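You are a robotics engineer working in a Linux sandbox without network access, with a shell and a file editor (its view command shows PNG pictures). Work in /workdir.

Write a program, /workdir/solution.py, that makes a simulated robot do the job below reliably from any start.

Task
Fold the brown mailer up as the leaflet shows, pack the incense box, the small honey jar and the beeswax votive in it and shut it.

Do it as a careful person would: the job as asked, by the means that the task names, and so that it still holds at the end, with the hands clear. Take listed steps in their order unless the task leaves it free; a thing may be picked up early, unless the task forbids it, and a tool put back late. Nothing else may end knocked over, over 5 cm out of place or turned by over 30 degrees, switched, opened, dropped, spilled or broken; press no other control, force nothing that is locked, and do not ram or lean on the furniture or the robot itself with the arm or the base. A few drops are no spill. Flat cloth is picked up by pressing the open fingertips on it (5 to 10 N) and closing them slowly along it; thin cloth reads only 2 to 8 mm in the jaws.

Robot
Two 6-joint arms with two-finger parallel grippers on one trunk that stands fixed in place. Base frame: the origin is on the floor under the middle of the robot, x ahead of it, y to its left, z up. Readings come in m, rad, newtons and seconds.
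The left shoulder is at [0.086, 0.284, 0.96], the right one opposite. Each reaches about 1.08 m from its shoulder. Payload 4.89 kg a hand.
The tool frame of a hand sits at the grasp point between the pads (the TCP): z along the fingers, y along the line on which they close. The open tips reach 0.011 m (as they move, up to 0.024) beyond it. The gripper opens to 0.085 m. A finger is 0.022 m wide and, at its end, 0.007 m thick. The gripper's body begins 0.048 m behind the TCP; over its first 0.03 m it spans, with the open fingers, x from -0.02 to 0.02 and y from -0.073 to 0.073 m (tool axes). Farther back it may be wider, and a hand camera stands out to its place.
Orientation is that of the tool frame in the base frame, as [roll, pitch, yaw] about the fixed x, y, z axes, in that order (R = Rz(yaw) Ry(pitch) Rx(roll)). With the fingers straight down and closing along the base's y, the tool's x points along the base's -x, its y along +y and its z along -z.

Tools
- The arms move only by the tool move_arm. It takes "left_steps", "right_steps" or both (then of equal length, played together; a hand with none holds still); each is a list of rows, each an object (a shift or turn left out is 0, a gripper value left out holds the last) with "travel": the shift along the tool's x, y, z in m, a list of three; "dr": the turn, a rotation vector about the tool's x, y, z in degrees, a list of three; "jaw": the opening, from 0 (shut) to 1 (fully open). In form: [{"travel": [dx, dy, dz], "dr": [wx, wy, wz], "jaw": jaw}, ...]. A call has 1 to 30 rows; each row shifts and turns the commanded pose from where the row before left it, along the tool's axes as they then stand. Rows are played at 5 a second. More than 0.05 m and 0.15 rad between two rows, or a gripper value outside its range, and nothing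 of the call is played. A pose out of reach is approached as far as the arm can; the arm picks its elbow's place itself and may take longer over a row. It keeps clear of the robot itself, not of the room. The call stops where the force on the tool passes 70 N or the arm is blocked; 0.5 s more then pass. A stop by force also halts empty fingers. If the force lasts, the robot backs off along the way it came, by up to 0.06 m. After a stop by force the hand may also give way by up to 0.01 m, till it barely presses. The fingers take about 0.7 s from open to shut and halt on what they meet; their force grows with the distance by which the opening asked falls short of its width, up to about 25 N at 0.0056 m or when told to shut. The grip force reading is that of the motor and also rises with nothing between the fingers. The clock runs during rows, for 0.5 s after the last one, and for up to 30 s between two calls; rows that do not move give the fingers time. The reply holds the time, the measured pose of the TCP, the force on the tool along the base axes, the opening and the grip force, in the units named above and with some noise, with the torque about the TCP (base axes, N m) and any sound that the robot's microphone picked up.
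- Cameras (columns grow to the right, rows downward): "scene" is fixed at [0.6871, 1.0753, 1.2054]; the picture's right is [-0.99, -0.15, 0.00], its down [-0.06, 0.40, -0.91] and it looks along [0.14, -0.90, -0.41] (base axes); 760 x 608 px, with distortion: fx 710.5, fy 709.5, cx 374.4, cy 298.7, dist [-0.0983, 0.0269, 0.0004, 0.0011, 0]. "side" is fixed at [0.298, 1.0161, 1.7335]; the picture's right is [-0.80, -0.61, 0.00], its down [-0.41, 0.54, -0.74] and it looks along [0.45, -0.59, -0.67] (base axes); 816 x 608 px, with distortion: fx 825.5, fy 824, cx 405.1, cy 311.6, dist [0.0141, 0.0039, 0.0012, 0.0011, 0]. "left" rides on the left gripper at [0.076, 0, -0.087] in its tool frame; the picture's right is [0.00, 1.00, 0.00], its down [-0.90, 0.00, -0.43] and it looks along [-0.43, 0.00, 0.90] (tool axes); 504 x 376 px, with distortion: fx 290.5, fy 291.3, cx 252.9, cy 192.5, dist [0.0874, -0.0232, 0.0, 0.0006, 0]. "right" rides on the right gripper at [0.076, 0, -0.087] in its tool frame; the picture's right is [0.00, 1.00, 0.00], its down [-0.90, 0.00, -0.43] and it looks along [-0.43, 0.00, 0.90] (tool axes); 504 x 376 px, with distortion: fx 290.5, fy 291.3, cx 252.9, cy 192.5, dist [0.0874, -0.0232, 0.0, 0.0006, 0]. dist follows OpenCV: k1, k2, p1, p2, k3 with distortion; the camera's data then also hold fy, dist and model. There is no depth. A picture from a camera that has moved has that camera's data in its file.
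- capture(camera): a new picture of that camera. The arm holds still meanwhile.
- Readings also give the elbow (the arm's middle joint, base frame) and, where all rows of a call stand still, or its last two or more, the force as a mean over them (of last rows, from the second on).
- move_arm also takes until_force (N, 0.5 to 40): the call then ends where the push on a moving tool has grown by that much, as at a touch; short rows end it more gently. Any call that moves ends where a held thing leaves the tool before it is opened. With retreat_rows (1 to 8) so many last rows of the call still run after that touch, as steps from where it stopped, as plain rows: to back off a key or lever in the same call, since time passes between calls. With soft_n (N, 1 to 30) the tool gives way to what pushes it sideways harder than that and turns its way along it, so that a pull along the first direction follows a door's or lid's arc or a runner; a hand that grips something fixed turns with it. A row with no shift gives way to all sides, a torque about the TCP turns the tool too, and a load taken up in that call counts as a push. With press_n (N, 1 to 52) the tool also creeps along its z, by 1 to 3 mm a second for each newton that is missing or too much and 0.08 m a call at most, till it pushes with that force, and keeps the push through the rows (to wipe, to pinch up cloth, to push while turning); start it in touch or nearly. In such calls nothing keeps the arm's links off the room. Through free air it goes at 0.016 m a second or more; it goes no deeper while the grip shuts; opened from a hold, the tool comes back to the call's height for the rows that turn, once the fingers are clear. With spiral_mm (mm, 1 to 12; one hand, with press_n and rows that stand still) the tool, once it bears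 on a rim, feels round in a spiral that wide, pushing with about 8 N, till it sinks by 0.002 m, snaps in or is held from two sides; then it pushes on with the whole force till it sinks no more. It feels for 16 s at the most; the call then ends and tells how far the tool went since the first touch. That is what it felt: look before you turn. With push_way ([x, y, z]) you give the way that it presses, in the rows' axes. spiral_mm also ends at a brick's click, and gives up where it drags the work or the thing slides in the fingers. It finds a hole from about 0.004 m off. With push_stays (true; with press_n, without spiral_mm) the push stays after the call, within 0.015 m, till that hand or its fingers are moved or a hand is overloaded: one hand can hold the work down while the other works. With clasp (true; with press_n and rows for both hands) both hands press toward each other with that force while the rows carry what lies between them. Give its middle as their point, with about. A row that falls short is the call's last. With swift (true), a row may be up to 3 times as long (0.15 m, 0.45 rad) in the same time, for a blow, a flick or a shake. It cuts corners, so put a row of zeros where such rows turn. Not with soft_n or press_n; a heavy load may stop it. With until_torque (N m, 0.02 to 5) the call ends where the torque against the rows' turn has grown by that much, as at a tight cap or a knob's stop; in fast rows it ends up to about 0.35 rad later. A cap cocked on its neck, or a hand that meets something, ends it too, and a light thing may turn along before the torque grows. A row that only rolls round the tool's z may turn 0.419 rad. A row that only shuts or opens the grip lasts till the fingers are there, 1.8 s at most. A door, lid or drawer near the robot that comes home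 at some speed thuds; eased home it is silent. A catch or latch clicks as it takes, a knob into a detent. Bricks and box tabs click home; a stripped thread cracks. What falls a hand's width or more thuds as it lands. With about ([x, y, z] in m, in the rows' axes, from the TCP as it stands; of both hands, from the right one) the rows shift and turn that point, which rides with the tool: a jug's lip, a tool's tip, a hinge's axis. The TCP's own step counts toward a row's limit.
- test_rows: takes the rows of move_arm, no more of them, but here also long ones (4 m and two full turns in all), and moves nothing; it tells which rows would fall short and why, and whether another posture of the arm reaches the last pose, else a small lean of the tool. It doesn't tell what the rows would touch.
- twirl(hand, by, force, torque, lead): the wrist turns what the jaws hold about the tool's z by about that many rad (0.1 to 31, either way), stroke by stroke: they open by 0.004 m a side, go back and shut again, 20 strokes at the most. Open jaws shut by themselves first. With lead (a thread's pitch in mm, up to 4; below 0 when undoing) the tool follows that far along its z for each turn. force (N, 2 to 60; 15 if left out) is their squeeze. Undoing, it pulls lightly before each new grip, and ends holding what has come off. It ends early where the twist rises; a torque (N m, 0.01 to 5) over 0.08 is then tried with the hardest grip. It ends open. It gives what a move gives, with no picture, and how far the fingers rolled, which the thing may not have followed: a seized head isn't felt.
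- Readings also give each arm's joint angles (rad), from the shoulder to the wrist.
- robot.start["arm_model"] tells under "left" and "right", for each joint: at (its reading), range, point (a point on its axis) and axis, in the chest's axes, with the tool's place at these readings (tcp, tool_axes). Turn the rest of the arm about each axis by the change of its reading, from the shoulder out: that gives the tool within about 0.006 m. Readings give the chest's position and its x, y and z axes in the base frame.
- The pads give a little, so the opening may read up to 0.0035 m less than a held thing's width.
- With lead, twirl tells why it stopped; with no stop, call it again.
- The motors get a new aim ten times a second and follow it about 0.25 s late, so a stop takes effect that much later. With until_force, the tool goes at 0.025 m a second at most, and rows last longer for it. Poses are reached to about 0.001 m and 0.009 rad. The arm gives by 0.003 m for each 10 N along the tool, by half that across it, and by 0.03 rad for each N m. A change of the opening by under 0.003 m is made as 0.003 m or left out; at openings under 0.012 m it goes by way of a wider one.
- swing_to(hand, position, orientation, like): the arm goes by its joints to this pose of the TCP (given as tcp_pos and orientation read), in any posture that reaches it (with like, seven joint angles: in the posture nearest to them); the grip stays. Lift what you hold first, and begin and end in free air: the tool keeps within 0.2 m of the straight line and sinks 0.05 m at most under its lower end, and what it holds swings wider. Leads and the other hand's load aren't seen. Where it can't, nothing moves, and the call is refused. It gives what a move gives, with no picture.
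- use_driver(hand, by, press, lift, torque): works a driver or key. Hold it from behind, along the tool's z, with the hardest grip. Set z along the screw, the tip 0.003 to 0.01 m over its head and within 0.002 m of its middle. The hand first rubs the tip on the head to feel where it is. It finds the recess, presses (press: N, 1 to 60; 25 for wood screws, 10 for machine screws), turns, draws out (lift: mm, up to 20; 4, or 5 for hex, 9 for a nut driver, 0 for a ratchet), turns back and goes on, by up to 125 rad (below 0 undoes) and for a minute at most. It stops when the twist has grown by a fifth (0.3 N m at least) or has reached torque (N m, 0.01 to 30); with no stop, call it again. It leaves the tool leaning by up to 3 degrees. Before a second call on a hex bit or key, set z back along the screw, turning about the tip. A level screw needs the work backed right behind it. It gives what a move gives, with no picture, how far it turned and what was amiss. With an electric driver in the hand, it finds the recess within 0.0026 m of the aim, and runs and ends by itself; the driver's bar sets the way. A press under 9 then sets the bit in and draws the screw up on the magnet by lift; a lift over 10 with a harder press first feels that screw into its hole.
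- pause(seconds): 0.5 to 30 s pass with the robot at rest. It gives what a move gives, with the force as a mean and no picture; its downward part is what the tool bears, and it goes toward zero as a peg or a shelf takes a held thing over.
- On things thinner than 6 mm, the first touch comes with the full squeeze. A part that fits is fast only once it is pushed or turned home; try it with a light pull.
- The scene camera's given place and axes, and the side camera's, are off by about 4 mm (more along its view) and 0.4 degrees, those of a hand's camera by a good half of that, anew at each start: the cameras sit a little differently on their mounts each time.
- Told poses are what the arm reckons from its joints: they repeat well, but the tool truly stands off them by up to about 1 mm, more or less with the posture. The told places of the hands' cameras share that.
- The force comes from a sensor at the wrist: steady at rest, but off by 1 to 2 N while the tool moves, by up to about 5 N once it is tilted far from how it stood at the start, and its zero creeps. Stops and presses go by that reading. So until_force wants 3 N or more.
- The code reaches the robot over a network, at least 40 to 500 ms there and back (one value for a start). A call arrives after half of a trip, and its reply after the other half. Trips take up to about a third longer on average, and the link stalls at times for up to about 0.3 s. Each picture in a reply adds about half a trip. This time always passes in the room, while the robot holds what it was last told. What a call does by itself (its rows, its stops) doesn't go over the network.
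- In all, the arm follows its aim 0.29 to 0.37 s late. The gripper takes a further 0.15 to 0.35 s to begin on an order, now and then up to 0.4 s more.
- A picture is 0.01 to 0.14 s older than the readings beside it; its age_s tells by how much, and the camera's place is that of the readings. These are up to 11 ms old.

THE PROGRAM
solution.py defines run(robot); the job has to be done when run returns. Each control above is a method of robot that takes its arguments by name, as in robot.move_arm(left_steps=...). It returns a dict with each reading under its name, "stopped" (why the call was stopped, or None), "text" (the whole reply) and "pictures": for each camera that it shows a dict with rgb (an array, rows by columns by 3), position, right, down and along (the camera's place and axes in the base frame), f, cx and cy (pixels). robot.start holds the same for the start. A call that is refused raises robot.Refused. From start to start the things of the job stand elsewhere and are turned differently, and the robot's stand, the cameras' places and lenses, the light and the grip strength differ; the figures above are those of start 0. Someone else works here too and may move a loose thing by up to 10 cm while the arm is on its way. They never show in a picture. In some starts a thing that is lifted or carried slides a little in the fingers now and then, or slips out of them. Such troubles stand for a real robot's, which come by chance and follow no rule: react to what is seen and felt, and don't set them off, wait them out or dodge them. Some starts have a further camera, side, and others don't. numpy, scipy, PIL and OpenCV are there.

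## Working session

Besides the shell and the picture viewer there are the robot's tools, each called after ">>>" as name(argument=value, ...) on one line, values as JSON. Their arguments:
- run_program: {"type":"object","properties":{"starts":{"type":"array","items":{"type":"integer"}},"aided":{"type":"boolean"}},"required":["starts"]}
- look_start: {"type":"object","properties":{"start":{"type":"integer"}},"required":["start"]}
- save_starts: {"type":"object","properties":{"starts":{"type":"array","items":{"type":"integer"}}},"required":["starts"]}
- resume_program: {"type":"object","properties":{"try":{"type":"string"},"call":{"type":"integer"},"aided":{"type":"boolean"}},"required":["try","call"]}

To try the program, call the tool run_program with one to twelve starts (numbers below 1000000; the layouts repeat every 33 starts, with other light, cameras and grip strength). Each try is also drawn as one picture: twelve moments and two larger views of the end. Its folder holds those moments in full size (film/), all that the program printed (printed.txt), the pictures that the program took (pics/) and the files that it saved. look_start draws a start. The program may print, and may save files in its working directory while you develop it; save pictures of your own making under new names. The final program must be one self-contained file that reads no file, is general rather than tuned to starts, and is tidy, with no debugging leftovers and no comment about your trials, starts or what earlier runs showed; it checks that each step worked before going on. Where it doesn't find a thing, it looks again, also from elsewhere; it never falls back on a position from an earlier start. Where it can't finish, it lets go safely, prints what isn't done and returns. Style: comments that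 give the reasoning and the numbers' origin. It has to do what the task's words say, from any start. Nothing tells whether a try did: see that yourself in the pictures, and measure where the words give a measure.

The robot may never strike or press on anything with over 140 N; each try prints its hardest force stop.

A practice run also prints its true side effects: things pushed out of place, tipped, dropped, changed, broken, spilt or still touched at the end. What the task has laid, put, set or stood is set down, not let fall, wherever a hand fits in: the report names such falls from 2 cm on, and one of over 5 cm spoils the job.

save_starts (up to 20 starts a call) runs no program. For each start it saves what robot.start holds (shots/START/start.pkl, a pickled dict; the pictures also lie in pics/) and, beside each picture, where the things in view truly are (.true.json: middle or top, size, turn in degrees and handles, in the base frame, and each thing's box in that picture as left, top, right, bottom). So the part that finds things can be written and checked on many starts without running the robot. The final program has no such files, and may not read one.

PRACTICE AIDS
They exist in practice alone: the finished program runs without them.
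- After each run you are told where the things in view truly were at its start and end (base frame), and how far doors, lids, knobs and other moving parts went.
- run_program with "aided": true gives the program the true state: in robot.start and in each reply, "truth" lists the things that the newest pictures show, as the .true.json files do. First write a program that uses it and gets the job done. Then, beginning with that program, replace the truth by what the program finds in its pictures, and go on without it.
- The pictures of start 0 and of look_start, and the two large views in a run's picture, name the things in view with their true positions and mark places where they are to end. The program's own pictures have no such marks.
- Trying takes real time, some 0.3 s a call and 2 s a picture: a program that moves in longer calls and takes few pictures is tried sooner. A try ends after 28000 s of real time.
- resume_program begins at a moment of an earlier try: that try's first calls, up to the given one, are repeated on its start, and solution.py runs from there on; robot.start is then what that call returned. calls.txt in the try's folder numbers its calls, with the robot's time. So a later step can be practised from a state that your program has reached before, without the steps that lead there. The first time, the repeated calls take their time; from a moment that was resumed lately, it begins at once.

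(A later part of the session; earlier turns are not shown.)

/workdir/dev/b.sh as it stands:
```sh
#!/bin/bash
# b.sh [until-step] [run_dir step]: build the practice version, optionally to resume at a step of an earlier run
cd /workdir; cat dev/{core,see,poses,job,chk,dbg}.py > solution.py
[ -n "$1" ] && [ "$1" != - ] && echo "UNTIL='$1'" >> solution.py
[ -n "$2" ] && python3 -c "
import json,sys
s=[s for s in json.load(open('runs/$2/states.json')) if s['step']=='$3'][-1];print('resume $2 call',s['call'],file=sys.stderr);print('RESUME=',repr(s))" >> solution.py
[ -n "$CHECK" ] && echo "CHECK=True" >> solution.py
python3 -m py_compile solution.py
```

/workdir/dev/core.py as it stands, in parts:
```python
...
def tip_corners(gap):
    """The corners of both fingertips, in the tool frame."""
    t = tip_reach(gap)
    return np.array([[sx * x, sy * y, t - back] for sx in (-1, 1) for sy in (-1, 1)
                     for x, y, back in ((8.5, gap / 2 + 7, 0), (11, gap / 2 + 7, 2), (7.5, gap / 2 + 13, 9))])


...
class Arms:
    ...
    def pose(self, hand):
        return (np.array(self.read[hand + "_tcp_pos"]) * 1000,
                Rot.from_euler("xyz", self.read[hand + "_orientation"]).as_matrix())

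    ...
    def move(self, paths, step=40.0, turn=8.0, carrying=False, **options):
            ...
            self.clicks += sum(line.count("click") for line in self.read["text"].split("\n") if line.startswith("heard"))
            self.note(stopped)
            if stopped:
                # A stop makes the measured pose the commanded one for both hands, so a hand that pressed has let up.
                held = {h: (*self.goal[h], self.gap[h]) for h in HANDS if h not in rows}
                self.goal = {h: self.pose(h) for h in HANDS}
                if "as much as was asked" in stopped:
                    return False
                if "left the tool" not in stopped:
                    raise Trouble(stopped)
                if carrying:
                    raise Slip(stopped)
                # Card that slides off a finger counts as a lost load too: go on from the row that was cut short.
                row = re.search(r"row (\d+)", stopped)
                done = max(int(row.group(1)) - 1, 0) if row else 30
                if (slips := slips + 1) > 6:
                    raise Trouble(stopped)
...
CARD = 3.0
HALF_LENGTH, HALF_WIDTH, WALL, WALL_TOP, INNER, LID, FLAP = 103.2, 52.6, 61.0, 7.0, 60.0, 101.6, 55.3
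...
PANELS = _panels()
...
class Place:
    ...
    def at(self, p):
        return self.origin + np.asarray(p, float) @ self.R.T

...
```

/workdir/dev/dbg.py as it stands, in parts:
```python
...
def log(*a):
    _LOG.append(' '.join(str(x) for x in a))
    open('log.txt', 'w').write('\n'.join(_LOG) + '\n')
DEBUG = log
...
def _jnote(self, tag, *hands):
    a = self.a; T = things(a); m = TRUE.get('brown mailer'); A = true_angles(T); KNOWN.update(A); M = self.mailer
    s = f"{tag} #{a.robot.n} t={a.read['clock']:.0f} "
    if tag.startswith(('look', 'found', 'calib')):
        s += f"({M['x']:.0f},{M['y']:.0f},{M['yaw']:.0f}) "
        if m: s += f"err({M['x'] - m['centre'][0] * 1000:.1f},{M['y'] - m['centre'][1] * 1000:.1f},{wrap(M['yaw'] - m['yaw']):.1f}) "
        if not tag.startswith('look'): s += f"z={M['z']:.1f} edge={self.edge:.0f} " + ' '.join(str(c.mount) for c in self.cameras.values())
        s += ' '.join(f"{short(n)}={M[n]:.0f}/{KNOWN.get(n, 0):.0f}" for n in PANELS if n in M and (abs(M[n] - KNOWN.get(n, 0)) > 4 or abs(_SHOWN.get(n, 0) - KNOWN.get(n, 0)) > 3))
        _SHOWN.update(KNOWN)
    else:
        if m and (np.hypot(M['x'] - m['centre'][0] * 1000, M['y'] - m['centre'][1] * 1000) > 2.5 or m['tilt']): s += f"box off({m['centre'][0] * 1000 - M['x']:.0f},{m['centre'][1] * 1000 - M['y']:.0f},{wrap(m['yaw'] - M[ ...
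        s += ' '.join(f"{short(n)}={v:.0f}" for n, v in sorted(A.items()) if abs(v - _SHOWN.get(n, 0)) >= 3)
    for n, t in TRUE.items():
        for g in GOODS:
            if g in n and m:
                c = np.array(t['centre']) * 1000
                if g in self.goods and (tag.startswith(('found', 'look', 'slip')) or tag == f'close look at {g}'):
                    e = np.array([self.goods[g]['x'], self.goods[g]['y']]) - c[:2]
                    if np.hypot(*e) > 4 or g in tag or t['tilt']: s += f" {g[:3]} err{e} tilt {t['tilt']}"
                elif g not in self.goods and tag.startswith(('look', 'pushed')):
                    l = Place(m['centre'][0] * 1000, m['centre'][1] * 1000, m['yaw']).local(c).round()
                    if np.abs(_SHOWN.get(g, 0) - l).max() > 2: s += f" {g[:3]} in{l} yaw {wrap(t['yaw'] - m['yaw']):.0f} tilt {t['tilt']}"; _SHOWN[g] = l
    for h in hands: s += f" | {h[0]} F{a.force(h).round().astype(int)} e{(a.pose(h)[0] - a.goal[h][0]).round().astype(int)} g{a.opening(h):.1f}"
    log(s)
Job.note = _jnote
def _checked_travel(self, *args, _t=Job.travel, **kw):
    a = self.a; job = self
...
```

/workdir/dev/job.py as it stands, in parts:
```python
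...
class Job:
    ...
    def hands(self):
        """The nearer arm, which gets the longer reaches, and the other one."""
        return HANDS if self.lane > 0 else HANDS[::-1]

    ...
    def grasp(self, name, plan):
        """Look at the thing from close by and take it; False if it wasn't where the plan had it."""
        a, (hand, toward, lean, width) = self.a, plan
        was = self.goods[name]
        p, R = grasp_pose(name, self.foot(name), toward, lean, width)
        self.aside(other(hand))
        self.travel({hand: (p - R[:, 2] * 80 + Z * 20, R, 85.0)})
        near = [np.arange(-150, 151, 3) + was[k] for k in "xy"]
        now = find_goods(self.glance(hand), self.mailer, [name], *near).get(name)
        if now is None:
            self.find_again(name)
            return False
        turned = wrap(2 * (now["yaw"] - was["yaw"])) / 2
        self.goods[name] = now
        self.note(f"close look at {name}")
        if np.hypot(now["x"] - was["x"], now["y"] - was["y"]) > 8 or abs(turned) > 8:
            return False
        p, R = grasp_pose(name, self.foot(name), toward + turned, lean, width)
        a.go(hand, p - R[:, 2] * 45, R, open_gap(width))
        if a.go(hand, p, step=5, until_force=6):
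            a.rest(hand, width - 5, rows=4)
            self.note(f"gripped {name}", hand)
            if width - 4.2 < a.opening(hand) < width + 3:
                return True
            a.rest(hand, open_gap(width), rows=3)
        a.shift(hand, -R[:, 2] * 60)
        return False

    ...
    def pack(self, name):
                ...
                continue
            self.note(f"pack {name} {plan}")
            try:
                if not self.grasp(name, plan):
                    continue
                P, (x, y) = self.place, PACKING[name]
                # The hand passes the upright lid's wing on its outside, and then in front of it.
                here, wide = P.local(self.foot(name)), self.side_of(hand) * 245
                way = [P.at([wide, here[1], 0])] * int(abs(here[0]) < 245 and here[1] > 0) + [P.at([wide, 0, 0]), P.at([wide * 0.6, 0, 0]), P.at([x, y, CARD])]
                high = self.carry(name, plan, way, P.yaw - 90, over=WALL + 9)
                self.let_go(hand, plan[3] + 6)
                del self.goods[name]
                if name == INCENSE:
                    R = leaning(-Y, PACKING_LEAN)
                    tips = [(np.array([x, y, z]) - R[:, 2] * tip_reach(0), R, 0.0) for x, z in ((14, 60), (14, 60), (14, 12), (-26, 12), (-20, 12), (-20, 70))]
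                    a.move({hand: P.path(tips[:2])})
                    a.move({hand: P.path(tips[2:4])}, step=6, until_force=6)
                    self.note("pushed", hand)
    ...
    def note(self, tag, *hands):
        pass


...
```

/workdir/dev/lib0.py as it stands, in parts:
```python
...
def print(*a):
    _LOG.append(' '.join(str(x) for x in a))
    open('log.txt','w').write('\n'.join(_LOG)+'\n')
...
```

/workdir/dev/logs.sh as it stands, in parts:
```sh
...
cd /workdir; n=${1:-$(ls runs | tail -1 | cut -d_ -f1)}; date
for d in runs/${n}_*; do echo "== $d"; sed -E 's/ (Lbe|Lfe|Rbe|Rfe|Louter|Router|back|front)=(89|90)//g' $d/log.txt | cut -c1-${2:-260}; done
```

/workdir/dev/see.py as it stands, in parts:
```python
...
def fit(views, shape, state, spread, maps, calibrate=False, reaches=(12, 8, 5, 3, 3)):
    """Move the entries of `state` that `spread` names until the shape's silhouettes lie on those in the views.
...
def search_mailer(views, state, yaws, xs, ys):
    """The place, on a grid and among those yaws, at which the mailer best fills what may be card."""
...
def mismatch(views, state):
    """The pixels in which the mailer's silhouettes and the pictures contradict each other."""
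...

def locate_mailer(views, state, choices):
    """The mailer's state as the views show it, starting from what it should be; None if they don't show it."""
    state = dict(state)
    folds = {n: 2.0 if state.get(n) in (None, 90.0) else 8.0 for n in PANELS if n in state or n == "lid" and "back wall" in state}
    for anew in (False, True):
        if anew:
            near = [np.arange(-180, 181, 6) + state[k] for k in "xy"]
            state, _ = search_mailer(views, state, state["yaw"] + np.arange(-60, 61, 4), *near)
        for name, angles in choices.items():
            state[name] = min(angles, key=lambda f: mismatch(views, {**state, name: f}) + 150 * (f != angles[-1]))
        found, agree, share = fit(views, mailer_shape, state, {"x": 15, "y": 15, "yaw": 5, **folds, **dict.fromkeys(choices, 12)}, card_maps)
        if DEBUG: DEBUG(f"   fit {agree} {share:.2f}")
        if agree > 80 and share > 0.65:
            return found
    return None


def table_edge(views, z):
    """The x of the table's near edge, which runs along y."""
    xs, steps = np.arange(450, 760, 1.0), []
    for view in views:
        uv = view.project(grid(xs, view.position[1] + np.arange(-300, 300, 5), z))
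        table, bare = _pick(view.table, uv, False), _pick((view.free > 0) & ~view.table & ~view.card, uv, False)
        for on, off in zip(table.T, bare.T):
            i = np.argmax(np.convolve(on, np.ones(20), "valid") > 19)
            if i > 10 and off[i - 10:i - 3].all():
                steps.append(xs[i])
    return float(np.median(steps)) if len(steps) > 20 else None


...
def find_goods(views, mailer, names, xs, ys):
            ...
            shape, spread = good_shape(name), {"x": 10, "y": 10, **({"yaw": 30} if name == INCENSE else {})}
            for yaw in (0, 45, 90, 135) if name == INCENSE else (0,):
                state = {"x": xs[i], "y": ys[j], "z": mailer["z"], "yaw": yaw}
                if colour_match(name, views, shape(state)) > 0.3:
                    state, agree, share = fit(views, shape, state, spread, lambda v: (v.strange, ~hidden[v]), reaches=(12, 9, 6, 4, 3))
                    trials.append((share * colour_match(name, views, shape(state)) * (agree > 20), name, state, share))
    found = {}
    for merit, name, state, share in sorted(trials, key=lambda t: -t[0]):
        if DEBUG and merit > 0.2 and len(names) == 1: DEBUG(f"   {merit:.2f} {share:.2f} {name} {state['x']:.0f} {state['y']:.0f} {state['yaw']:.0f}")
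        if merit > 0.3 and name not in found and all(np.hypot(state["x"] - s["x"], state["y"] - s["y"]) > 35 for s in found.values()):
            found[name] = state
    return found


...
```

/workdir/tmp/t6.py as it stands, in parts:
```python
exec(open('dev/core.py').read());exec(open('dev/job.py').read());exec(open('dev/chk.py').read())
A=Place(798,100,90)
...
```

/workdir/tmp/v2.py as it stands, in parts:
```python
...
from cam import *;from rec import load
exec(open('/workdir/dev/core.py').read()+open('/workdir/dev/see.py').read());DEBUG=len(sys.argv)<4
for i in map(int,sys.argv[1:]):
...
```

```bash
cd /workdir && python3 - <<'E'
import re
s=open('dev/see.py').read()
a=s.index('def locate_mailer');b=s.index('def table_edge')
s=s[:a]+'''def locate_mailer(views, state, choices):
    """The mailer's state as the views show it, starting from what it should be; None if they don't show it."""
    folds = {n: 2.0 if state.get(n) in (None, 90.0) else 8.0 for n in PANELS if n in state or n == "lid" and "back wall" in state}
    spread = {"x": 15, "y": 15, "yaw": 5, **folds, **dict.fromkeys(choices, 12)}
    # The top of the upright lid is so near the cameras that a few degrees of lean move it by many pixels.
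    leans = [{}] + [{"back wall": state["back wall"] + d} for d in (-8, 8) if spread.get("back wall", 0) > 2]
    good, enough = (0.8, 0.65) if views[0].camera.mount.any() else (0.6, 0.45)
    fits = []
    for anew in (False, True):
        if anew:
            near = [np.arange(-180, 181, 6) + state[k] for k in "xy"]
            state, _ = search_mailer(views, state, state["yaw"] + np.arange(-60, 61, 4), *near)
        for name, angles in choices.items():
            state = min(({**state, name: f} for f in angles), key=lambda s: mismatch(views, s) + 150 * (s[name] != angles[-1]))
        fits += [fit(views, mailer_shape, {**state, **lean}, spread, card_maps, reaches=wide + (12, 8, 5, 3, 3))
                 for lean in leans for wide in ((), (45, 30, 20))]
        found, agree, share = max(fits, key=lambda f: f[1] * f[2])
        if DEBUG and share < good: DEBUG(f"   fit {agree} {share:.2f}")
        if share > good:
            break
    return found if agree > 80 and share > enough else None


'''+s[b:]
s=s.replace('''        if DEBUG and merit > 0.2 and len(names) == 1: DEBUG(f"   {merit:.2f} {share:.2f} {name} {state['x']:.0f} {state['y']:.0f} {state['yaw']:.0f}")\n''','')
s=s.replace('found[name] = state\n','found[name] = {**state, "merit": merit}\n')
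open('dev/see.py','w').write(s)
s=open('dev/job.py').read()
s=s.replace("[P.at([wide, 0, 0]), P.at([wide * 0.6, 0, 0]), P.at([x, y, CARD])]","[P.at([wide, 0, 0]), P.at([x, y, CARD])]").replace("over=WALL + 9","over=WALL + 15")
s=s.replace('''self.note(f"close look at {name}")''','''self.note(f"close look at {name} {now['merit']:.2f}")''')
open('dev/job.py','w').write(s)
s=open('dev/dbg.py').read()
s=s.replace("tag == f'close look at {g}'","tag.startswith(f'close look at {g}')")
s=s.replace("    log(s)\nJob.note","""    if tag == 'pressed' and 'back wall' not in M: s += ' tipz ' + ' '.join(f"{(tip_corners(0) @ a.pose(h)[1].T + a.pose(h)[0])[:, 2].min():.1f}" for h in hands)
    if tag == 'flap bent':
        a.robot.capture(camera='scene'); s += f" q {np.round(a.read[self.hands()[0] + '_joint angles'], 2).tolist()}"
    log(s)\nJob.note""")
open('dev/dbg.py','w').write(s)
E
cat > dev/brief.py <<'E'
# brief.py run : one short block per start
import sys,glob,re
for d in sorted(glob.glob(f'/workdir/runs/{sys.argv[1]}_*')):
    L=open(d+'/log.txt').read().split('\n');t='\n'.join(L)
    steps=[l for l in L if l.startswith('===')];print('==',d.split('/')[-1],steps[-1],(re.findall(r't=(\d+)',t) or [''])[-1]+'s')
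    step=''
    for l in L:
        if l.startswith('==='):step=l[4:].split(' #')[0]
        if re.search(r'CLOSE|slip|retry|leant|Trouble|Mishap|Error|tilt [1-9]\d| fit \d+ 0\.[0-5]|err\[ *-?\d\d|err\[.* -?\d\d',l) or ('STOP' in l and 'left the tool' not in l) or ('text:' in l and 'click' not in l):
            print(f'   [{step}]',re.sub(r' +',' ',l)[:int(sys.argv[2]) if len(sys.argv)>2 else 170])
E
CHECK=1 dev/b.sh -
```

```text
(no output)
```

>>> run_program(starts=[34,39,44,47,49,50,52,53,56,62], aided=true)

```text
start 34: the program ran to its end; ended at 661 s after 318 calls; force stops 0; side effects: gift flap is still touched; gift right roll is still touched; picture: runs/042_start34/film.png
truly, at the start (base frame, m): brown mailer middle [0.719, 0.2, 0.741], turned -97.0 degrees; incense box middle [0.959, -0.003, 0.753], turned -94.0 degrees; brown mailer inside top [0.723, 0.199, 0.743], turned -97.0 degrees; small honey jar middle [0.904, 0.407, 0.759], turned 67.0 degrees; beeswax votive middle [0.815, 0.566, 0.756], turned -101.0 degrees; brown mailer right inner wall middle [0.695, 0.0, 0.741], turned to 0.0 degrees (shut 90.0, open 0.0); brown mailer left inner wall middle [0.742, 0.4, 0.741], turned to 0.0 degrees (shut 90.0, open 0.0); brown mailer right front ear middle [0.624, 0.087, 0.741], turned to -0.0 degrees (shut 90.0, open 0.0); brown mailer left front ear middle [0.652, 0.332, 0.741], turned to -0.0 degrees (shut 90.0, open 0.0); brown mailer right wall top middle [0.699, 0.033, 0.741], turned to 0.0 degrees (shut 90.0, open 0.0); brown mailer left wall top middle [0.739, 0.367, 0.741], turned to 0.0 degrees (shut 90.0, open 0.0); brown mailer right outer wall middle [0.703, 0.067, 0.741], turned to -0.0 degrees (shut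 90.0, open 0.0); brown mailer left outer wall middle [0.735, 0.333, 0.741], turned to -0.0 degrees (shut 90.0, open 0.0); brown mailer right back ear middle [0.786, 0.068, 0.741], turned to 0.0 degrees (shut 90.0, open 0.0); brown mailer left back ear middle [0.814, 0.313, 0.741], turned to 0.0 degrees (shut 90.0, open 0.0); brown mailer front wall middle [0.637, 0.21, 0.741], turned to -0.0 degrees (shut 90.0, open 0.0)
truly, at the end (base frame, m): brown mailer middle [0.699, 0.106, 0.742], turned -90.0 degrees; incense box middle [0.701, 0.163, 0.756], turned 2.0 degrees; brown mailer inside top [0.703, 0.106, 0.743], turned -90.0 degrees; small honey jar middle [0.688, 0.054, 0.762], turned 56.0 degrees; beeswax votive middle [0.719, 0.104, 0.76], turned -122.0 degrees; brown mailer tuck flap middle [0.754, 0.105, 0.899], turned to 107.0 degrees (shut 90.0, open 0.0); brown mailer right wall top middle [0.699, 0.005, 0.803], turned to 81.6 degrees (shut 90.0, open 0.0); brown mailer right outer wall middle [0.699, 0.002, 0.772], turned to 89.6 degrees (shut 90.0, open 0.0); brown mailer right inner wall middle [0.699, 0.009, 0.774], turned to 97.6 degrees (shut 90.0, open 0.0); brown mailer right front ear middle [0.669, 0.006, 0.771], turned to 89.5 degrees (shut 90.0, open 0.0); brown mailer right back ear middle [0.73, 0.005, 0.772], turned to 89.4 degrees (shut 90.0, open 0.0); brown mailer lid middle [0.769, 0.105, 0.852], turned to -9.4 degrees (shut 90.0, open 0.0); brown mailer right lid wing middle [0.747, 0.013, 0.857], turned to 87.9 degrees (shut 90.0, open 0.0); brown mailer left lid wing middle [0.748, 0.197, 0.857], turned to 90.6 degrees (shut 90.0, open 0.0); brown mailer back wall middle [0.754, 0.105, 0.772], turned to 85.4 degrees (shut 90.0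, open 0.0); brown mailer front wall middle [0.646, 0.106, 0.772], turned to 89.5 degrees (shut 90.0, open 0.0)
truly, parts that move: brown mailer right inner wall turns from 90 (shut) to 0 (open) degrees: 0 at the start, 0 to 104 on the way, 97.6 at the end; brown mailer left inner wall turns from 90 (shut) to 0 (open) degrees: 0 at the start, 0 to 109.7 on the way, 96.4 at the end; brown mailer right front ear turns from 90 (shut) to 0 (open) degrees: -0 at the start, -78.8 to 155.1 on the way, 89.5 at the end; brown mailer left front ear turns from 90 (shut) to 0 (open) degrees: -0 at the start, -78.8 to 154.6 on the way, 89.5 at the end; brown mailer right wall top turns from 90 (shut) to 0 (open) degrees: 0 at the start, 0 to 99 on the way, 81.6 at the end; brown mailer left wall top turns from 90 (shut) to 0 (open) degrees: 0 at the start, 0 to 90 on the way, 82.8 at the end; brown mailer right outer wall turns from 90 (shut) to 0 (open) degrees: -0 at the start, -0 to 90.3 on the way, 89.6 at the end; brown mailer left outer wall turns from 90 (shut) to 0 (open) degrees: -0 at the start, -0.1 to 90.3 on the way, 89.6 at the end

start 39: the program ran to its end; ended at 510 s after 228 calls; force stops 0; side effects: none; picture: runs/042_start39/film.png
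truly, at the start (base frame, m): brown mailer middle [0.837, 0.289, 0.741], turned 105.0 degrees; incense box middle [0.947, 0.008, 0.753], turned -36.0 degrees; brown mailer inside top [0.833, 0.288, 0.743], turned 105.0 degrees; small honey jar middle [0.989, 0.561, 0.759], turned 111.0 degrees; beeswax votive middle [0.699, 0.604, 0.756], turned -123.0 degrees; brown mailer right lid wing middle [0.648, 0.356, 0.741], turned to 0.0 degrees (shut 90.0, open 0.0); brown mailer left lid wing middle [0.708, 0.135, 0.741], turned to 0.0 degrees (shut 90.0, open 0.0); brown mailer right back ear middle [0.725, 0.386, 0.741], turned to 0.0 degrees (shut 90.0, open 0.0); brown mailer tuck flap middle [0.603, 0.225, 0.741], turned to -0.0 degrees (shut 90.0, open 0.0); brown mailer lid middle [0.678, 0.246, 0.741], turned to -0.0 degrees (shut 90.0, open 0.0); brown mailer right inner wall middle [0.784, 0.483, 0.741], turned to 0.0 degrees (shut 90.0, open 0.0); brown mailer left back ear middle [0.79, 0.149, 0.741], turned to 0.0 degrees (shut 90.0, open 0.0); brown mailer right wall top middle [0.792, 0.451, 0.741], turned to 0.0 degrees (shut 90.0, open 0.0); brown mailer right outer wall middle [0.801, 0.418, 0.741], turned to -0.0 degrees (shut 90.0, open 0.0); brown mailer back wall middle [0.756, 0.267, 0.741], turned to -0.0 degrees (shut 90.0, open 0.0)
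truly, at the end (base frame, m): brown mailer middle [0.698, 0.102, 0.741], turned -90.0 degrees; incense box middle [0.699, 0.161, 0.756], turned 1.0 degrees; brown mailer inside top [0.702, 0.102, 0.743], turned -90.0 degrees; small honey jar middle [0.989, 0.561, 0.759], turned 111.0 degrees; beeswax votive middle [0.717, 0.103, 0.76], turned -153.0 degrees; brown mailer tuck flap middle [0.754, 0.102, 0.931], turned to 0.2 degrees (shut 90.0, open 0.0); brown mailer left lid wing middle [0.752, 0.216, 0.854], turned to 0.0 degrees (shut 90.0, open 0.0); brown mailer lid middle [0.752, 0.102, 0.853], turned to -0.8 degrees (shut 90.0, open 0.0); brown mailer left wall top middle [0.698, 0.202, 0.803], turned to 80.6 degrees (shut 90.0, open 0.0); brown mailer left inner wall middle [0.698, 0.198, 0.774], turned to 98.7 degrees (shut 90.0, open 0.0); brown mailer left outer wall middle [0.698, 0.205, 0.772], turned to 89.6 degrees (shut 90.0, open 0.0); brown mailer left back ear middle [0.728, 0.202, 0.771], turned to 89.5 degrees (shut 90.0, open 0.0); brown mailer left front ear middle [0.668, 0.202, 0.771], turned to 89.5 degrees (shut 90.0, open 0.0); brown mailer right lid wing middle [0.752, -0.013, 0.854], turned to 0.1 degrees (shut 90.0, open 0.0); brown mailer back wall middle [0.75, 0.102, 0.772], turned to 89.4 degrees (shut 90.0, open 0.0); brown mailer front wall middle [0.645, 0.102, 0.772], turned to 89.4 degrees (shut 90.0, open 0.0)
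truly, parts that move: brown mailer right lid wing turns from 90 (shut) to 0 (open) degrees: 0 at the start, 0 to 0.1 on the way, 0.1 at the end; brown mailer left lid wing turns from 90 (shut) to 0 (open) degrees: 0 at the start, 0 to 0 on the way, 0 at the end; brown mailer right back ear turns from 90 (shut) to 0 (open) degrees: 0 at the start, -78.8 to 150.1 on the way, 89.5 at the end; brown mailer tuck flap turns from 90 (shut) to 0 (open) degrees: -0 at the start, -4.2 to 3.3 on the way, 0.2 at the end; brown mailer lid turns from 90 (shut) to 0 (open) degrees: -0 at the start, -0.8 to 9.2 on the way, -0.8 at the end; brown mailer right inner wall turns from 90 (shut) to 0 (open) degrees: 0 at the start, 0 to 109.6 on the way, 97.2 at the end; brown mailer left back ear turns from 90 (shut) to 0 (open) degrees: 0 at the start, -78.8 to 151.9 on the way, 89.5 at the end; brown mailer right wall top turns from 90 (shut) to 0 (open) degrees: 0 at the start, 0 to 99 on the way, 82.1 at the end

start 44: the program ran to its end; ended at 753 s after 338 calls; force stops 0; side effects: none; picture: runs/042_start44/film.png
truly, at the start (base frame, m): brown mailer middle [0.772, 0.211, 0.741], turned -88.0 degrees; incense box middle [0.995, -0.009, 0.753], turned 0.0 degrees; brown mailer inside top [0.776, 0.211, 0.743], turned -88.0 degrees; small honey jar middle [0.776, 0.538, 0.759], turned 58.0 degrees; beeswax votive middle [0.885, 0.55, 0.756], turned 175.0 degrees; brown mailer left front ear middle [0.686, 0.331, 0.741], turned to -0.0 degrees (shut 90.0, open 0.0); brown mailer left inner wall middle [0.765, 0.412, 0.741], turned to 0.0 degrees (shut 90.0, open 0.0); brown mailer left wall top middle [0.766, 0.379, 0.741], turned to 0.0 degrees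 (shut 90.0, open 0.0); brown mailer left outer wall middle [0.768, 0.345, 0.741], turned to -0.0 degrees (shut 90.0, open 0.0); brown mailer right front ear middle [0.695, 0.086, 0.741], turned to -0.0 degrees (shut 90.0, open 0.0); brown mailer right inner wall middle [0.779, 0.01, 0.741], turned to 0.0 degrees (shut 90.0, open 0.0); brown mailer front wall middle [0.69, 0.208, 0.741], turned to -0.0 degrees (shut 90.0, open 0.0); brown mailer right wall top middle [0.778, 0.044, 0.741], turned to 0.0 degrees (shut 90.0, open 0.0); brown mailer left back ear middle [0.849, 0.337, 0.741], turned to 0.0 degrees (shut 90.0, open 0.0); brown mailer right outer wall middle [0.777, 0.077, 0.741], turned to -0.0 degrees (shut 90.0, open 0.0); brown mailer right back ear middle [0.858, 0.091, 0.741], turned to 0.0 degrees (shut 90.0, open 0.0)
truly, at the end (base frame, m): brown mailer middle [0.695, 0.102, 0.741], turned -91.0 degrees; incense box middle [0.698, 0.161, 0.756], turned 1.0 degrees; brown mailer inside top [0.699, 0.102, 0.743], turned -91.0 degrees; small honey jar middle [0.683, 0.052, 0.762], turned 38.0 degrees; beeswax votive middle [0.716, 0.102, 0.76], turned 154.0 degrees; brown mailer left wall top middle [0.696, 0.202, 0.803], turned to 81.8 degrees (shut 90.0, open 0.0); brown mailer right wall top middle [0.694, 0.002, 0.803], turned to 82.0 degrees (shut 90.0, open 0.0); brown mailer left front ear middle [0.666, 0.202, 0.771], turned to 89.5 degrees (shut 90.0, open 0.0); brown mailer right front ear middle [0.664, 0.002, 0.771], turned to 89.5 degrees (shut 90.0, open 0.0); brown mailer left outer wall middle [0.696, 0.205, 0.772], turned to 89.6 degrees (shut 90.0, open 0.0); brown mailer right outer wall middle [0.694, -0.002, 0.772], turned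 to 89.6 degrees (shut 90.0, open 0.0); brown mailer left inner wall middle [0.696, 0.198, 0.774], turned to 97.5 degrees (shut 90.0, open 0.0); brown mailer left lid wing middle [0.697, 0.194, 0.778], turned to 89.6 degrees (shut 90.0, open 0.0); brown mailer right inner wall middle [0.694, 0.005, 0.773], turned to 97.3 degrees (shut 90.0, open 0.0); brown mailer right lid wing middle [0.695, 0.01, 0.778], turned to 90.2 degrees (shut 90.0, open 0.0); brown mailer left back ear middle [0.725, 0.202, 0.77], turned to 89.5 degrees (shut 90.0, open 0.0)
truly, parts that move: brown mailer left front ear turns from 90 (shut) to 0 (open) degrees: -0 at the start, -78.2 to 154.5 on the way, 89.5 at the end; brown mailer left inner wall turns from 90 (shut) to 0 (open) degrees: 0 at the start, 0 to 109.7 on the way, 97.5 at the end; brown mailer left wall top turns from 90 (shut) to 0 (open) degrees: 0 at the start, 0 to 91.8 on the way, 81.8 at the end; brown mailer left outer wall turns from 90 (shut) to 0 (open) degrees: -0 at the start, -0.1 to 90.3 on the way, 89.6 at the end; brown mailer right front ear turns from 90 (shut) to 0 (open) degrees: -0 at the start, -78.2 to 153.3 on the way, 89.5 at the end; brown mailer right inner wall turns from 90 (shut) to 0 (open) degrees: 0 at the start, 0 to 107.5 on the way, 97.3 at the end; brown mailer front wall turns from 90 (shut) to 0 (open) degrees: -0 at the start, -0 to 162.9 on the way, 89.2 at the end; brown mailer right wall top turns from 90 (shut) to 0 (open) degrees: 0 at the start, 0 to 99 on the way, 82 at the end

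start 47: the program ran to its end; ended at 670 s after 274 calls; force stops 0; side effects: gift flap is still touched; gift right roll is still touched; picture: runs/042_start47/film.png
truly, at the start (base frame, m): brown mailer middle [0.785, 0.332, 0.741], turned 150.0 degrees; incense box middle [0.824, -0.002, 0.753], turned 41.0 degrees; brown mailer inside top [0.783, 0.328, 0.743], turned 150.0 degrees; small honey jar middle [0.739, 0.68, 0.759], turned 114.0 degrees; beeswax votive middle [0.792, 0.556, 0.756], turned -158.0 degrees; brown mailer tuck flap middle [0.663, 0.122, 0.741], turned to -0.0 degrees (shut 90.0, open 0.0); brown mailer right inner wall middle [0.611, 0.433, 0.741], turned to -0.0 degrees (shut 90.0, open 0.0); brown mailer right wall top middle [0.64, 0.416, 0.741], turned to -0.0 degrees (shut 90.0, open 0.0); brown mailer lid middle [0.703, 0.19, 0.741], turned to -0.0 degrees (shut 90.0, open 0.0); brown mailer right outer wall middle [0.669, 0.399, 0.741], turned to -0.0 degrees (shut 90.0, open 0.0); brown mailer right lid wing middle [0.604, 0.247, 0.741], turned to 0.0 degrees (shut 90.0, open 0.0); brown mailer right back ear middle [0.638, 0.323, 0.741], turned to 0.0 degrees (shut 90.0, open 0.0); brown mailer left lid wing middle [0.801, 0.132, 0.741], turned to 0.0 degrees (shut 90.0, open 0.0); brown mailer right front ear middle [0.72, 0.464, 0.741], turned to -0.0 degrees (shut 90.0, open 0.0); brown mailer back wall middle [0.743, 0.26, 0.741], turned to -0.0 degrees (shut 90.0, open 0.0)
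truly, at the end (base frame, m): brown mailer middle [0.7, 0.105, 0.742], turned -91.0 degrees; incense box middle [0.702, 0.162, 0.756], turned 2.0 degrees; brown mailer inside top [0.704, 0.105, 0.743], turned -91.0 degrees; small honey jar middle [0.687, 0.055, 0.762], turned 83.0 degrees; beeswax votive middle [0.718, 0.105, 0.76], turned -179.0 degrees; brown mailer right wall top middle [0.699, 0.005, 0.803], turned to 81.5 degrees (shut 90.0, open 0.0); brown mailer tuck flap middle [0.754, 0.104, 0.9], turned to 106.9 degrees (shut 90.0, open 0.0); brown mailer right outer wall middle [0.699, 0.001, 0.772], turned to 89.6 degrees (shut 90.0, open 0.0); brown mailer right inner wall middle [0.699, 0.008, 0.774], turned to 97.8 degrees (shut 90.0, open 0.0); brown mailer right front ear middle [0.669, 0.005, 0.771], turned to 89.5 degrees (shut 90.0, open 0.0); brown mailer right back ear middle [0.73, 0.004, 0.772], turned to 89.4 degrees (shut 90.0, open 0.0); brown mailer lid middle [0.769, 0.104, 0.852], turned to -9.4 degrees (shut 90.0, open 0.0); brown mailer right lid wing middle [0.747, 0.012, 0.857], turned to 90.0 degrees (shut 90.0, open 0.0); brown mailer left lid wing middle [0.748, 0.195, 0.857], turned to 92.1 degrees (shut 90.0, open 0.0); brown mailer back wall middle [0.755, 0.104, 0.772], turned to 85.5 degrees (shut 90.0, open 0.0); brown mailer front wall middle [0.647, 0.105, 0.772], turned to 89.5 degrees (shut 90.0, open 0.0)
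truly, parts that move: brown mailer tuck flap turns from 90 (shut) to 0 (open) degrees: -0 at the start, -4.8 to 106.9 on the way, 106.9 at the end; brown mailer right inner wall turns from 90 (shut) to 0 (open) degrees: -0 at the start, -0 to 103.5 on the way, 97.8 at the end; brown mailer right wall top turns from 90 (shut) to 0 (open) degrees: -0 at the start, -0 to 98.8 on the way, 81.5 at the end; brown mailer lid turns from 90 (shut) to 0 (open) degrees: -0 at the start, -9.4 to 9.3 on the way, -9.4 at the end; brown mailer right outer wall turns from 90 (shut) to 0 (open) degrees: -0 at the start, -0 to 90.4 on the way, 89.6 at the end; brown mailer right lid wing turns from 90 (shut) to 0 (open) degrees: 0 at the start, 0 to 163.7 on the way, 90 at the end; brown mailer right back ear turns from 90 (shut) to 0 (open) degrees: 0 at the start, -78.8 to 153 on the way, 89.4 at the end; brown mailer left lid wing turns from 90 (shut) to 0 (open) degrees: 0 at the start, 0 to 167.4 on the way, 92.1 at the end

start 49: the program ran to its end; ended at 243 s after 121 calls; force stops 0; side effects: none; picture: runs/042_start49/film.png
truly, at the start (base frame, m): brown mailer middle [0.842, 0.251, 0.741], turned 88.0 degrees; incense box middle [0.714, -0.174, 0.753], turned -66.0 degrees; brown mailer inside top [0.838, 0.251, 0.743], turned 88.0 degrees; small honey jar middle [0.924, 0.436, 0.759], turned -161.0 degrees; beeswax votive middle [0.735, 0.456, 0.756], turned -122.0 degrees; brown mailer right lid wing middle [0.682, 0.371, 0.741], turned to 0.0 degrees (shut 90.0, open 0.0); brown mailer tuck flap middle [0.6, 0.26, 0.741], turned to -0.0 degrees (shut 90.0, open 0.0); brown mailer left lid wing middle [0.674, 0.143, 0.741], turned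 to 0.0 degrees (shut 90.0, open 0.0); brown mailer left inner wall middle [0.835, 0.05, 0.741], turned to 0.0 degrees (shut 90.0, open 0.0); brown mailer left back ear middle [0.756, 0.131, 0.741], turned to 0.0 degrees (shut 90.0, open 0.0); brown mailer lid middle [0.678, 0.257, 0.741], turned to -0.0 degrees (shut 90.0, open 0.0); brown mailer left wall top middle [0.836, 0.083, 0.741], turned to 0.0 degrees (shut 90.0, open 0.0); brown mailer right back ear middle [0.766, 0.377, 0.741], turned to 0.0 degrees (shut 90.0, open 0.0); brown mailer left outer wall middle [0.837, 0.117, 0.741], turned to -0.0 degrees (shut 90.0, open 0.0); brown mailer back wall middle [0.759, 0.254, 0.741], turned to -0.0 degrees (shut 90.0, open 0.0); brown mailer left front ear middle [0.919, 0.125, 0.741], turned to -0.0 degrees (shut 90.0, open 0.0)
truly, at the end (base frame, m): brown mailer middle [0.615, 0.1, 0.741], turned -90.0 degrees; incense box middle [0.679, -0.24, 0.753], turned 0.0 degrees; brown mailer inside top [0.619, 0.1, 0.743], turned -90.0 degrees; small honey jar middle [0.936, 0.51, 0.759], turned -171.0 degrees; beeswax votive middle [0.735, 0.456, 0.756], turned -122.0 degrees; brown mailer tuck flap middle [0.671, 0.1, 0.931], turned to 1.0 degrees (shut 90.0, open 0.0); brown mailer right lid wing middle [0.67, -0.014, 0.854], turned to 0.0 degrees (shut 90.0, open 0.0); brown mailer left lid wing middle [0.671, 0.214, 0.854], turned to 0.0 degrees (shut 90.0, open 0.0); brown mailer lid middle [0.67, 0.1, 0.853], turned to 1.0 degrees (shut 90.0, open 0.0); brown mailer right back ear middle [0.682, -0.017, 0.77], turned to -40.4 degrees (shut 90.0, open 0.0); brown mailer left back ear middle [0.684, 0.217, 0.77], turned to -40.4 degrees (shut 90.0, open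 0.0); brown mailer back wall middle [0.668, 0.1, 0.772], turned to 87.8 degrees (shut 90.0, open 0.0); brown mailer left outer wall middle [0.615, 0.234, 0.742], turned to 0.4 degrees (shut 90.0, open 0.0); brown mailer right outer wall middle [0.614, -0.034, 0.742], turned to 0.2 degrees (shut 90.0, open 0.0); brown mailer left wall top middle [0.616, 0.268, 0.742], turned to 0.6 degrees (shut 90.0, open 0.0); brown mailer right wall top middle [0.613, -0.067, 0.742], turned to 0.0 degrees (shut 90.0, open 0.0)
truly, parts that move: brown mailer right lid wing turns from 90 (shut) to 0 (open) degrees: 0 at the start, 0 to 0 on the way, 0 at the end; brown mailer tuck flap turns from 90 (shut) to 0 (open) degrees: -0 at the start, -3.4 to 4.3 on the way, 1 at the end; brown mailer left lid wing turns from 90 (shut) to 0 (open) degrees: 0 at the start, 0 to 0 on the way, 0 at the end; brown mailer left inner wall turns from 90 (shut) to 0 (open) degrees: 0 at the start, 0 to 0 on the way, -0 at the end; brown mailer left back ear turns from 90 (shut) to 0 (open) degrees: 0 at the start, -78.8 to 0 on the way, -40.4 at the end; brown mailer lid turns from 90 (shut) to 0 (open) degrees: -0 at the start, -0 to 9.4 on the way, 1 at the end; brown mailer left wall top turns from 90 (shut) to 0 (open) degrees: 0 at the start, 0 to 0.6 on the way, 0.6 at the end; brown mailer right back ear turns from 90 (shut) to 0 (open) degrees: 0 at the start, -78.8 to 0.1 on the way, -40.4 at the end

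start 50: the program ran to its end; ended at 725 s after 353 calls; force stops 0; side effects: none; picture: runs/042_start50/film.png
truly, at the start (base frame, m): brown mailer middle [0.767, 0.232, 0.741], turned -101.0 degrees; incense box middle [0.854, -0.002, 0.753], turned -98.0 degrees; brown mailer inside top [0.771, 0.231, 0.743], turned -101.0 degrees; small honey jar middle [1.052, 0.387, 0.759], turned 44.0 degrees; beeswax votive middle [0.916, 0.421, 0.756], turned -16.0 degrees; brown mailer left front ear middle [0.71, 0.368, 0.741], turned to -0.0 degrees (shut 90.0, open 0.0); brown mailer left inner wall middle [0.805, 0.429, 0.741], turned to 0.0 degrees (shut 90.0, open 0.0); brown mailer left wall top middle [0.799, 0.396, 0.741], turned to 0.0 degrees (shut 90.0, open 0.0); brown mailer right inner wall middle [0.729, 0.034, 0.741], turned to 0.0 degrees (shut 90.0, open 0.0); brown mailer left outer wall middle [0.792, 0.363, 0.741], turned to -0.0 degrees (shut 90.0, open 0.0); brown mailer right wall top middle [0.735, 0.067, 0.741], turned to 0.0 degrees (shut 90.0, open 0.0); brown mailer right front ear middle [0.663, 0.126, 0.741], turned to -0.0 degrees (shut 90.0, open 0.0); brown mailer right outer wall middle [0.741, 0.1, 0.741], turned to -0.0 degrees (shut 90.0, open 0.0); brown mailer front wall middle [0.686, 0.247, 0.741], turned to -0.0 degrees (shut 90.0, open 0.0); brown mailer left back ear middle [0.87, 0.337, 0.741], turned to 0.0 degrees (shut 90.0, open 0.0); brown mailer right back ear middle [0.823, 0.095, 0.741], turned to 0.0 degrees (shut 90.0, open 0.0)
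truly, at the end (base frame, m): brown mailer middle [0.695, 0.103, 0.741], turned -91.0 degrees; incense box middle [0.701, 0.161, 0.756], turned 180.0 degrees; brown mailer inside top [0.699, 0.102, 0.743], turned -91.0 degrees; small honey jar middle [0.682, 0.052, 0.762], turned 33.0 degrees; beeswax votive middle [0.715, 0.103, 0.76], turned -28.0 degrees; brown mailer left lid wing middle [0.695, 0.195, 0.82], turned to 88.9 degrees (shut 90.0, open 0.0); brown mailer right lid wing middle [0.692, 0.01, 0.82], turned to 89.1 degrees (shut 90.0, open 0.0); brown mailer left wall top middle [0.697, 0.203, 0.803], turned to 82.1 degrees (shut 90.0, open 0.0); brown mailer right wall top middle [0.694, 0.002, 0.803], turned to 82.3 degrees (shut 90.0, open 0.0); brown mailer left front ear middle [0.668, 0.203, 0.77], turned to 89.5 degrees (shut 90.0, open 0.0); brown mailer right front ear middle [0.665, 0.003, 0.77], turned to 89.5 degrees (shut 90.0, open 0.0); brown mailer left outer wall middle [0.697, 0.206, 0.772], turned to 89.6 degrees (shut 90.0, open 0.0); brown mailer tuck flap middle [0.645, 0.103, 0.865], turned to 54.8 degrees (shut 90.0, open 0.0); brown mailer right outer wall middle [0.694, -0.001, 0.772], turned to 89.6 degrees (shut 90.0, open 0.0); brown mailer left inner wall middle [0.697, 0.199, 0.773], turned to 97.1 degrees (shut 90.0, open 0.0); brown mailer right inner wall middle [0.694, 0.006, 0.773], turned to 96.9 degrees (shut 90.0, open 0.0)
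truly, parts that move: brown mailer left front ear turns from 90 (shut) to 0 (open) degrees: -0 at the start, -78.5 to 155.4 on the way, 89.5 at the end; brown mailer left inner wall turns from 90 (shut) to 0 (open) degrees: 0 at the start, 0 to 109.4 on the way, 97.1 at the end; brown mailer left wall top turns from 90 (shut) to 0 (open) degrees: 0 at the start, 0 to 89 on the way, 82.1 at the end; brown mailer right inner wall turns from 90 (shut) to 0 (open) degrees: 0 at the start, 0 to 109.3 on the way, 96.9 at the end; brown mailer left outer wall turns from 90 (shut) to 0 (open) degrees: -0 at the start, -0.1 to 90.4 on the way, 89.6 at the end; brown mailer right wall top turns from 90 (shut) to 0 (open) degrees: 0 at the start, 0 to 98.3 on the way, 82.3 at the end; brown mailer right front ear turns from 90 (shut) to 0 (open) degrees: -0 at the start, -78.5 to 154.8 on the way, 89.5 at the end; brown mailer right outer wall turns from 90 (shut) to 0 (open) degrees: -0 at the start, -0.1 to 90.2 on the way, 89.6 at the end

start 52: the program ran to its end; ended at 32 s after 21 calls; force stops 0; side effects: none; picture: runs/042_start52/film.png
truly, at the start (base frame, m): brown mailer middle [0.74, 0.198, 0.741], turned -103.0 degrees; incense box middle [0.997, -0.084, 0.753], turned -165.0 degrees; brown mailer inside top [0.744, 0.197, 0.743], turned -103.0 degrees; small honey jar middle [0.932, 0.451, 0.759], turned 112.0 degrees; beeswax votive middle [0.83, 0.466, 0.756], turned -23.0 degrees; brown mailer left front ear middle [0.689, 0.337, 0.741], turned to -0.0 degrees (shut 90.0, open 0.0); brown mailer right front ear middle [0.632, 0.097, 0.741], turned to -0.0 degrees (shut 90.0, open 0.0); brown mailer right inner wall middle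 [0.694, 0.002, 0.741], turned to 0.0 degrees (shut 90.0, open 0.0); brown mailer right wall top middle [0.701, 0.035, 0.741], turned to 0.0 degrees (shut 90.0, open 0.0); brown mailer right outer wall middle [0.709, 0.068, 0.741], turned to -0.0 degrees (shut 90.0, open 0.0); brown mailer left inner wall middle [0.787, 0.394, 0.741], turned to 0.0 degrees (shut 90.0, open 0.0); brown mailer left wall top middle [0.779, 0.361, 0.741], turned to 0.0 degrees (shut 90.0, open 0.0); brown mailer left outer wall middle [0.771, 0.328, 0.741], turned to -0.0 degrees (shut 90.0, open 0.0); brown mailer front wall middle [0.66, 0.217, 0.741], turned to -0.0 degrees (shut 90.0, open 0.0); brown mailer right back ear middle [0.791, 0.059, 0.741], turned to 0.0 degrees (shut 90.0, open 0.0); brown mailer left back ear middle [0.848, 0.299, 0.741], turned to 0.0 degrees (shut 90.0, open 0.0)
truly, at the end (base frame, m): brown mailer middle [0.74, 0.198, 0.741], turned -103.0 degrees; incense box middle [1.063, -0.065, 0.753], turned -161.0 degrees; brown mailer inside top [0.744, 0.197, 0.743], turned -103.0 degrees; small honey jar middle [0.932, 0.451, 0.759], turned 112.0 degrees; beeswax votive middle [0.83, 0.466, 0.756], turned -23.0 degrees; brown mailer right lid wing middle [0.874, 0.049, 0.741], turned to 0.0 degrees (shut 90.0, open 0.0); brown mailer right back ear middle [0.791, 0.059, 0.741], turned to 0.0 degrees (shut 90.0, open 0.0); brown mailer tuck flap middle [0.976, 0.142, 0.741], turned to -0.0 degrees (shut 90.0, open 0.0); brown mailer lid middle [0.9, 0.16, 0.741], turned to -0.0 degrees (shut 90.0, open 0.0); brown mailer right inner wall middle [0.694, 0.002, 0.741], turned to 0.0 degrees (shut 90.0, open 0.0); brown mailer right wall top middle [0.701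, 0.035, 0.741], turned to 0.0 degrees (shut 90.0, open 0.0); brown mailer right outer wall middle [0.709, 0.068, 0.741], turned to -0.0 degrees (shut 90.0, open 0.0); brown mailer back wall middle [0.821, 0.179, 0.741], turned to -0.0 degrees (shut 90.0, open 0.0); brown mailer left front ear middle [0.689, 0.337, 0.741], turned to -0.0 degrees (shut 90.0, open 0.0); brown mailer left lid wing middle [0.927, 0.271, 0.741], turned to 0.0 degrees (shut 90.0, open 0.0); brown mailer right front ear middle [0.632, 0.097, 0.741], turned to -0.0 degrees (shut 90.0, open 0.0)
truly, parts that move: brown mailer left front ear turns from 90 (shut) to 0 (open) degrees: -0 at the start, -0 to -0 on the way, -0 at the end; brown mailer right front ear turns from 90 (shut) to 0 (open) degrees: -0 at the start, -0 to -0 on the way, -0 at the end; brown mailer right inner wall turns from 90 (shut) to 0 (open) degrees: 0 at the start, 0 to 0 on the way, 0 at the end; brown mailer right wall top turns from 90 (shut) to 0 (open) degrees: 0 at the start, 0 to 0 on the way, 0 at the end; brown mailer right outer wall turns from 90 (shut) to 0 (open) degrees: -0 at the start, -0 to -0 on the way, -0 at the end; brown mailer left inner wall turns from 90 (shut) to 0 (open) degrees: 0 at the start, 0 to 0 on the way, 0 at the end; brown mailer left wall top turns from 90 (shut) to 0 (open) degrees: 0 at the start, 0 to 0 on the way, 0 at the end; brown mailer left outer wall turns from 90 (shut) to 0 (open) degrees: -0 at the start, -0 to -0 on the way, -0 at the end

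start 53: the program ran to its end; ended at 690 s after 339 calls; force stops 0; side effects: none; picture: runs/042_start53/film.png
truly, at the start (base frame, m): brown mailer middle [0.75, 0.199, 0.741], turned -101.0 degrees; incense box middle [0.98, -0.06, 0.753], turned 139.0 degrees; brown mailer inside top [0.754, 0.198, 0.743], turned -101.0 degrees; small honey jar middle [0.868, 0.52, 0.759], turned -58.0 degrees; beeswax votive middle [0.77, 0.487, 0.756], turned 117.0 degrees; brown mailer left front ear middle [0.694, 0.335, 0.741], turned to -0.0 degrees (shut 90.0, open 0.0); brown mailer right inner wall middle [0.711, 0.001, 0.741], turned to 0.0 degrees (shut 90.0, open 0.0); brown mailer right front ear middle [0.646, 0.094, 0.741], turned to -0.0 degrees (shut 90.0, open 0.0); brown mailer right wall top middle [0.717, 0.034, 0.741], turned to 0.0 degrees (shut 90.0, open 0.0); brown mailer right outer wall middle [0.724, 0.067, 0.741], turned to -0.0 degrees (shut 90.0, open 0.0); brown mailer front wall middle [0.669, 0.215, 0.741], turned to -0.0 degrees (shut 90.0, open 0.0); brown mailer left wall top middle [0.783, 0.363, 0.741], turned to 0.0 degrees (shut 90.0, open 0.0); brown mailer left inner wall middle [0.789, 0.396, 0.741], turned to 0.0 degrees (shut 90.0, open 0.0); brown mailer left outer wall middle [0.776, 0.33, 0.741], turned to -0.0 degrees (shut 90.0, open 0.0); brown mailer right back ear middle [0.806, 0.062, 0.741], turned to 0.0 degrees (shut 90.0, open 0.0); brown mailer left back ear middle [0.854, 0.303, 0.741], turned to 0.0 degrees (shut 90.0, open 0.0)
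truly, at the end (base frame, m): brown mailer middle [0.697, 0.103, 0.741], turned -90.0 degrees; incense box middle [0.699, 0.162, 0.756], turned -178.0 degrees; brown mailer inside top [0.701, 0.103, 0.743], turned -90.0 degrees; small honey jar middle [0.686, 0.054, 0.762], turned -78.0 degrees; beeswax votive middle [0.717, 0.104, 0.76], turned 97.0 degrees; brown mailer left lid wing middle [0.696, 0.196, 0.82], turned to 88.4 degrees (shut 90.0, open 0.0); brown mailer right lid wing middle [0.695, 0.011, 0.82], turned to 89.8 degrees (shut 90.0, open 0.0); brown mailer left wall top middle [0.698, 0.204, 0.803], turned to 82.1 degrees (shut 90.0, open 0.0); brown mailer right wall top middle [0.697, 0.003, 0.803], turned to 81.4 degrees (shut 90.0, open 0.0); brown mailer left front ear middle [0.669, 0.204, 0.77], turned to 89.5 degrees (shut 90.0, open 0.0); brown mailer right front ear middle [0.668, 0.003, 0.77], turned to 89.5 degrees (shut 90.0, open 0.0); brown mailer left outer wall middle [0.698, 0.207, 0.772], turned to 89.6 degrees (shut 90.0, open 0.0); brown mailer tuck flap middle [0.647, 0.104, 0.864], turned to 56.0 degrees (shut 90.0, open 0.0); brown mailer left inner wall middle [0.698, 0.2, 0.773], turned to 97.2 degrees (shut 90.0, open 0.0); brown mailer right outer wall middle [0.697, 0.0, 0.772], turned to 89.6 degrees (shut 90.0, open 0.0); brown mailer right inner wall middle [0.697, 0.007, 0.774], turned to 97.9 degrees (shut 90.0, open 0.0)
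truly, parts that move: brown mailer left front ear turns from 90 (shut) to 0 (open) degrees: -0 at the start, -78.8 to 154.2 on the way, 89.5 at the end; brown mailer right inner wall turns from 90 (shut) to 0 (open) degrees: 0 at the start, 0 to 107.3 on the way, 97.9 at the end; brown mailer right front ear turns from 90 (shut) to 0 (open) degrees: -0 at the start, -78.8 to 152.9 on the way, 89.5 at the end; brown mailer right wall top turns from 90 (shut) to 0 (open) degrees: 0 at the start, 0 to 99.1 on the way, 81.4 at the end; brown mailer right outer wall turns from 90 (shut) to 0 (open) degrees: -0 at the start, -0 to 90.4 on the way, 89.6 at the end; brown mailer front wall turns from 90 (shut) to 0 (open) degrees: -0 at the start, -0 to 163.2 on the way, 90.9 at the end; brown mailer left wall top turns from 90 (shut) to 0 (open) degrees: 0 at the start, 0 to 89 on the way, 82.1 at the end; brown mailer left inner wall turns from 90 (shut) to 0 (open) degrees: 0 at the start, 0 to 109 on the way, 97.2 at the end

start 56: the program ran to its end; ended at 594 s after 283 calls; force stops 0; side effects: gift flap is still touched; gift right roll is still touched; picture: runs/042_start56/film.png
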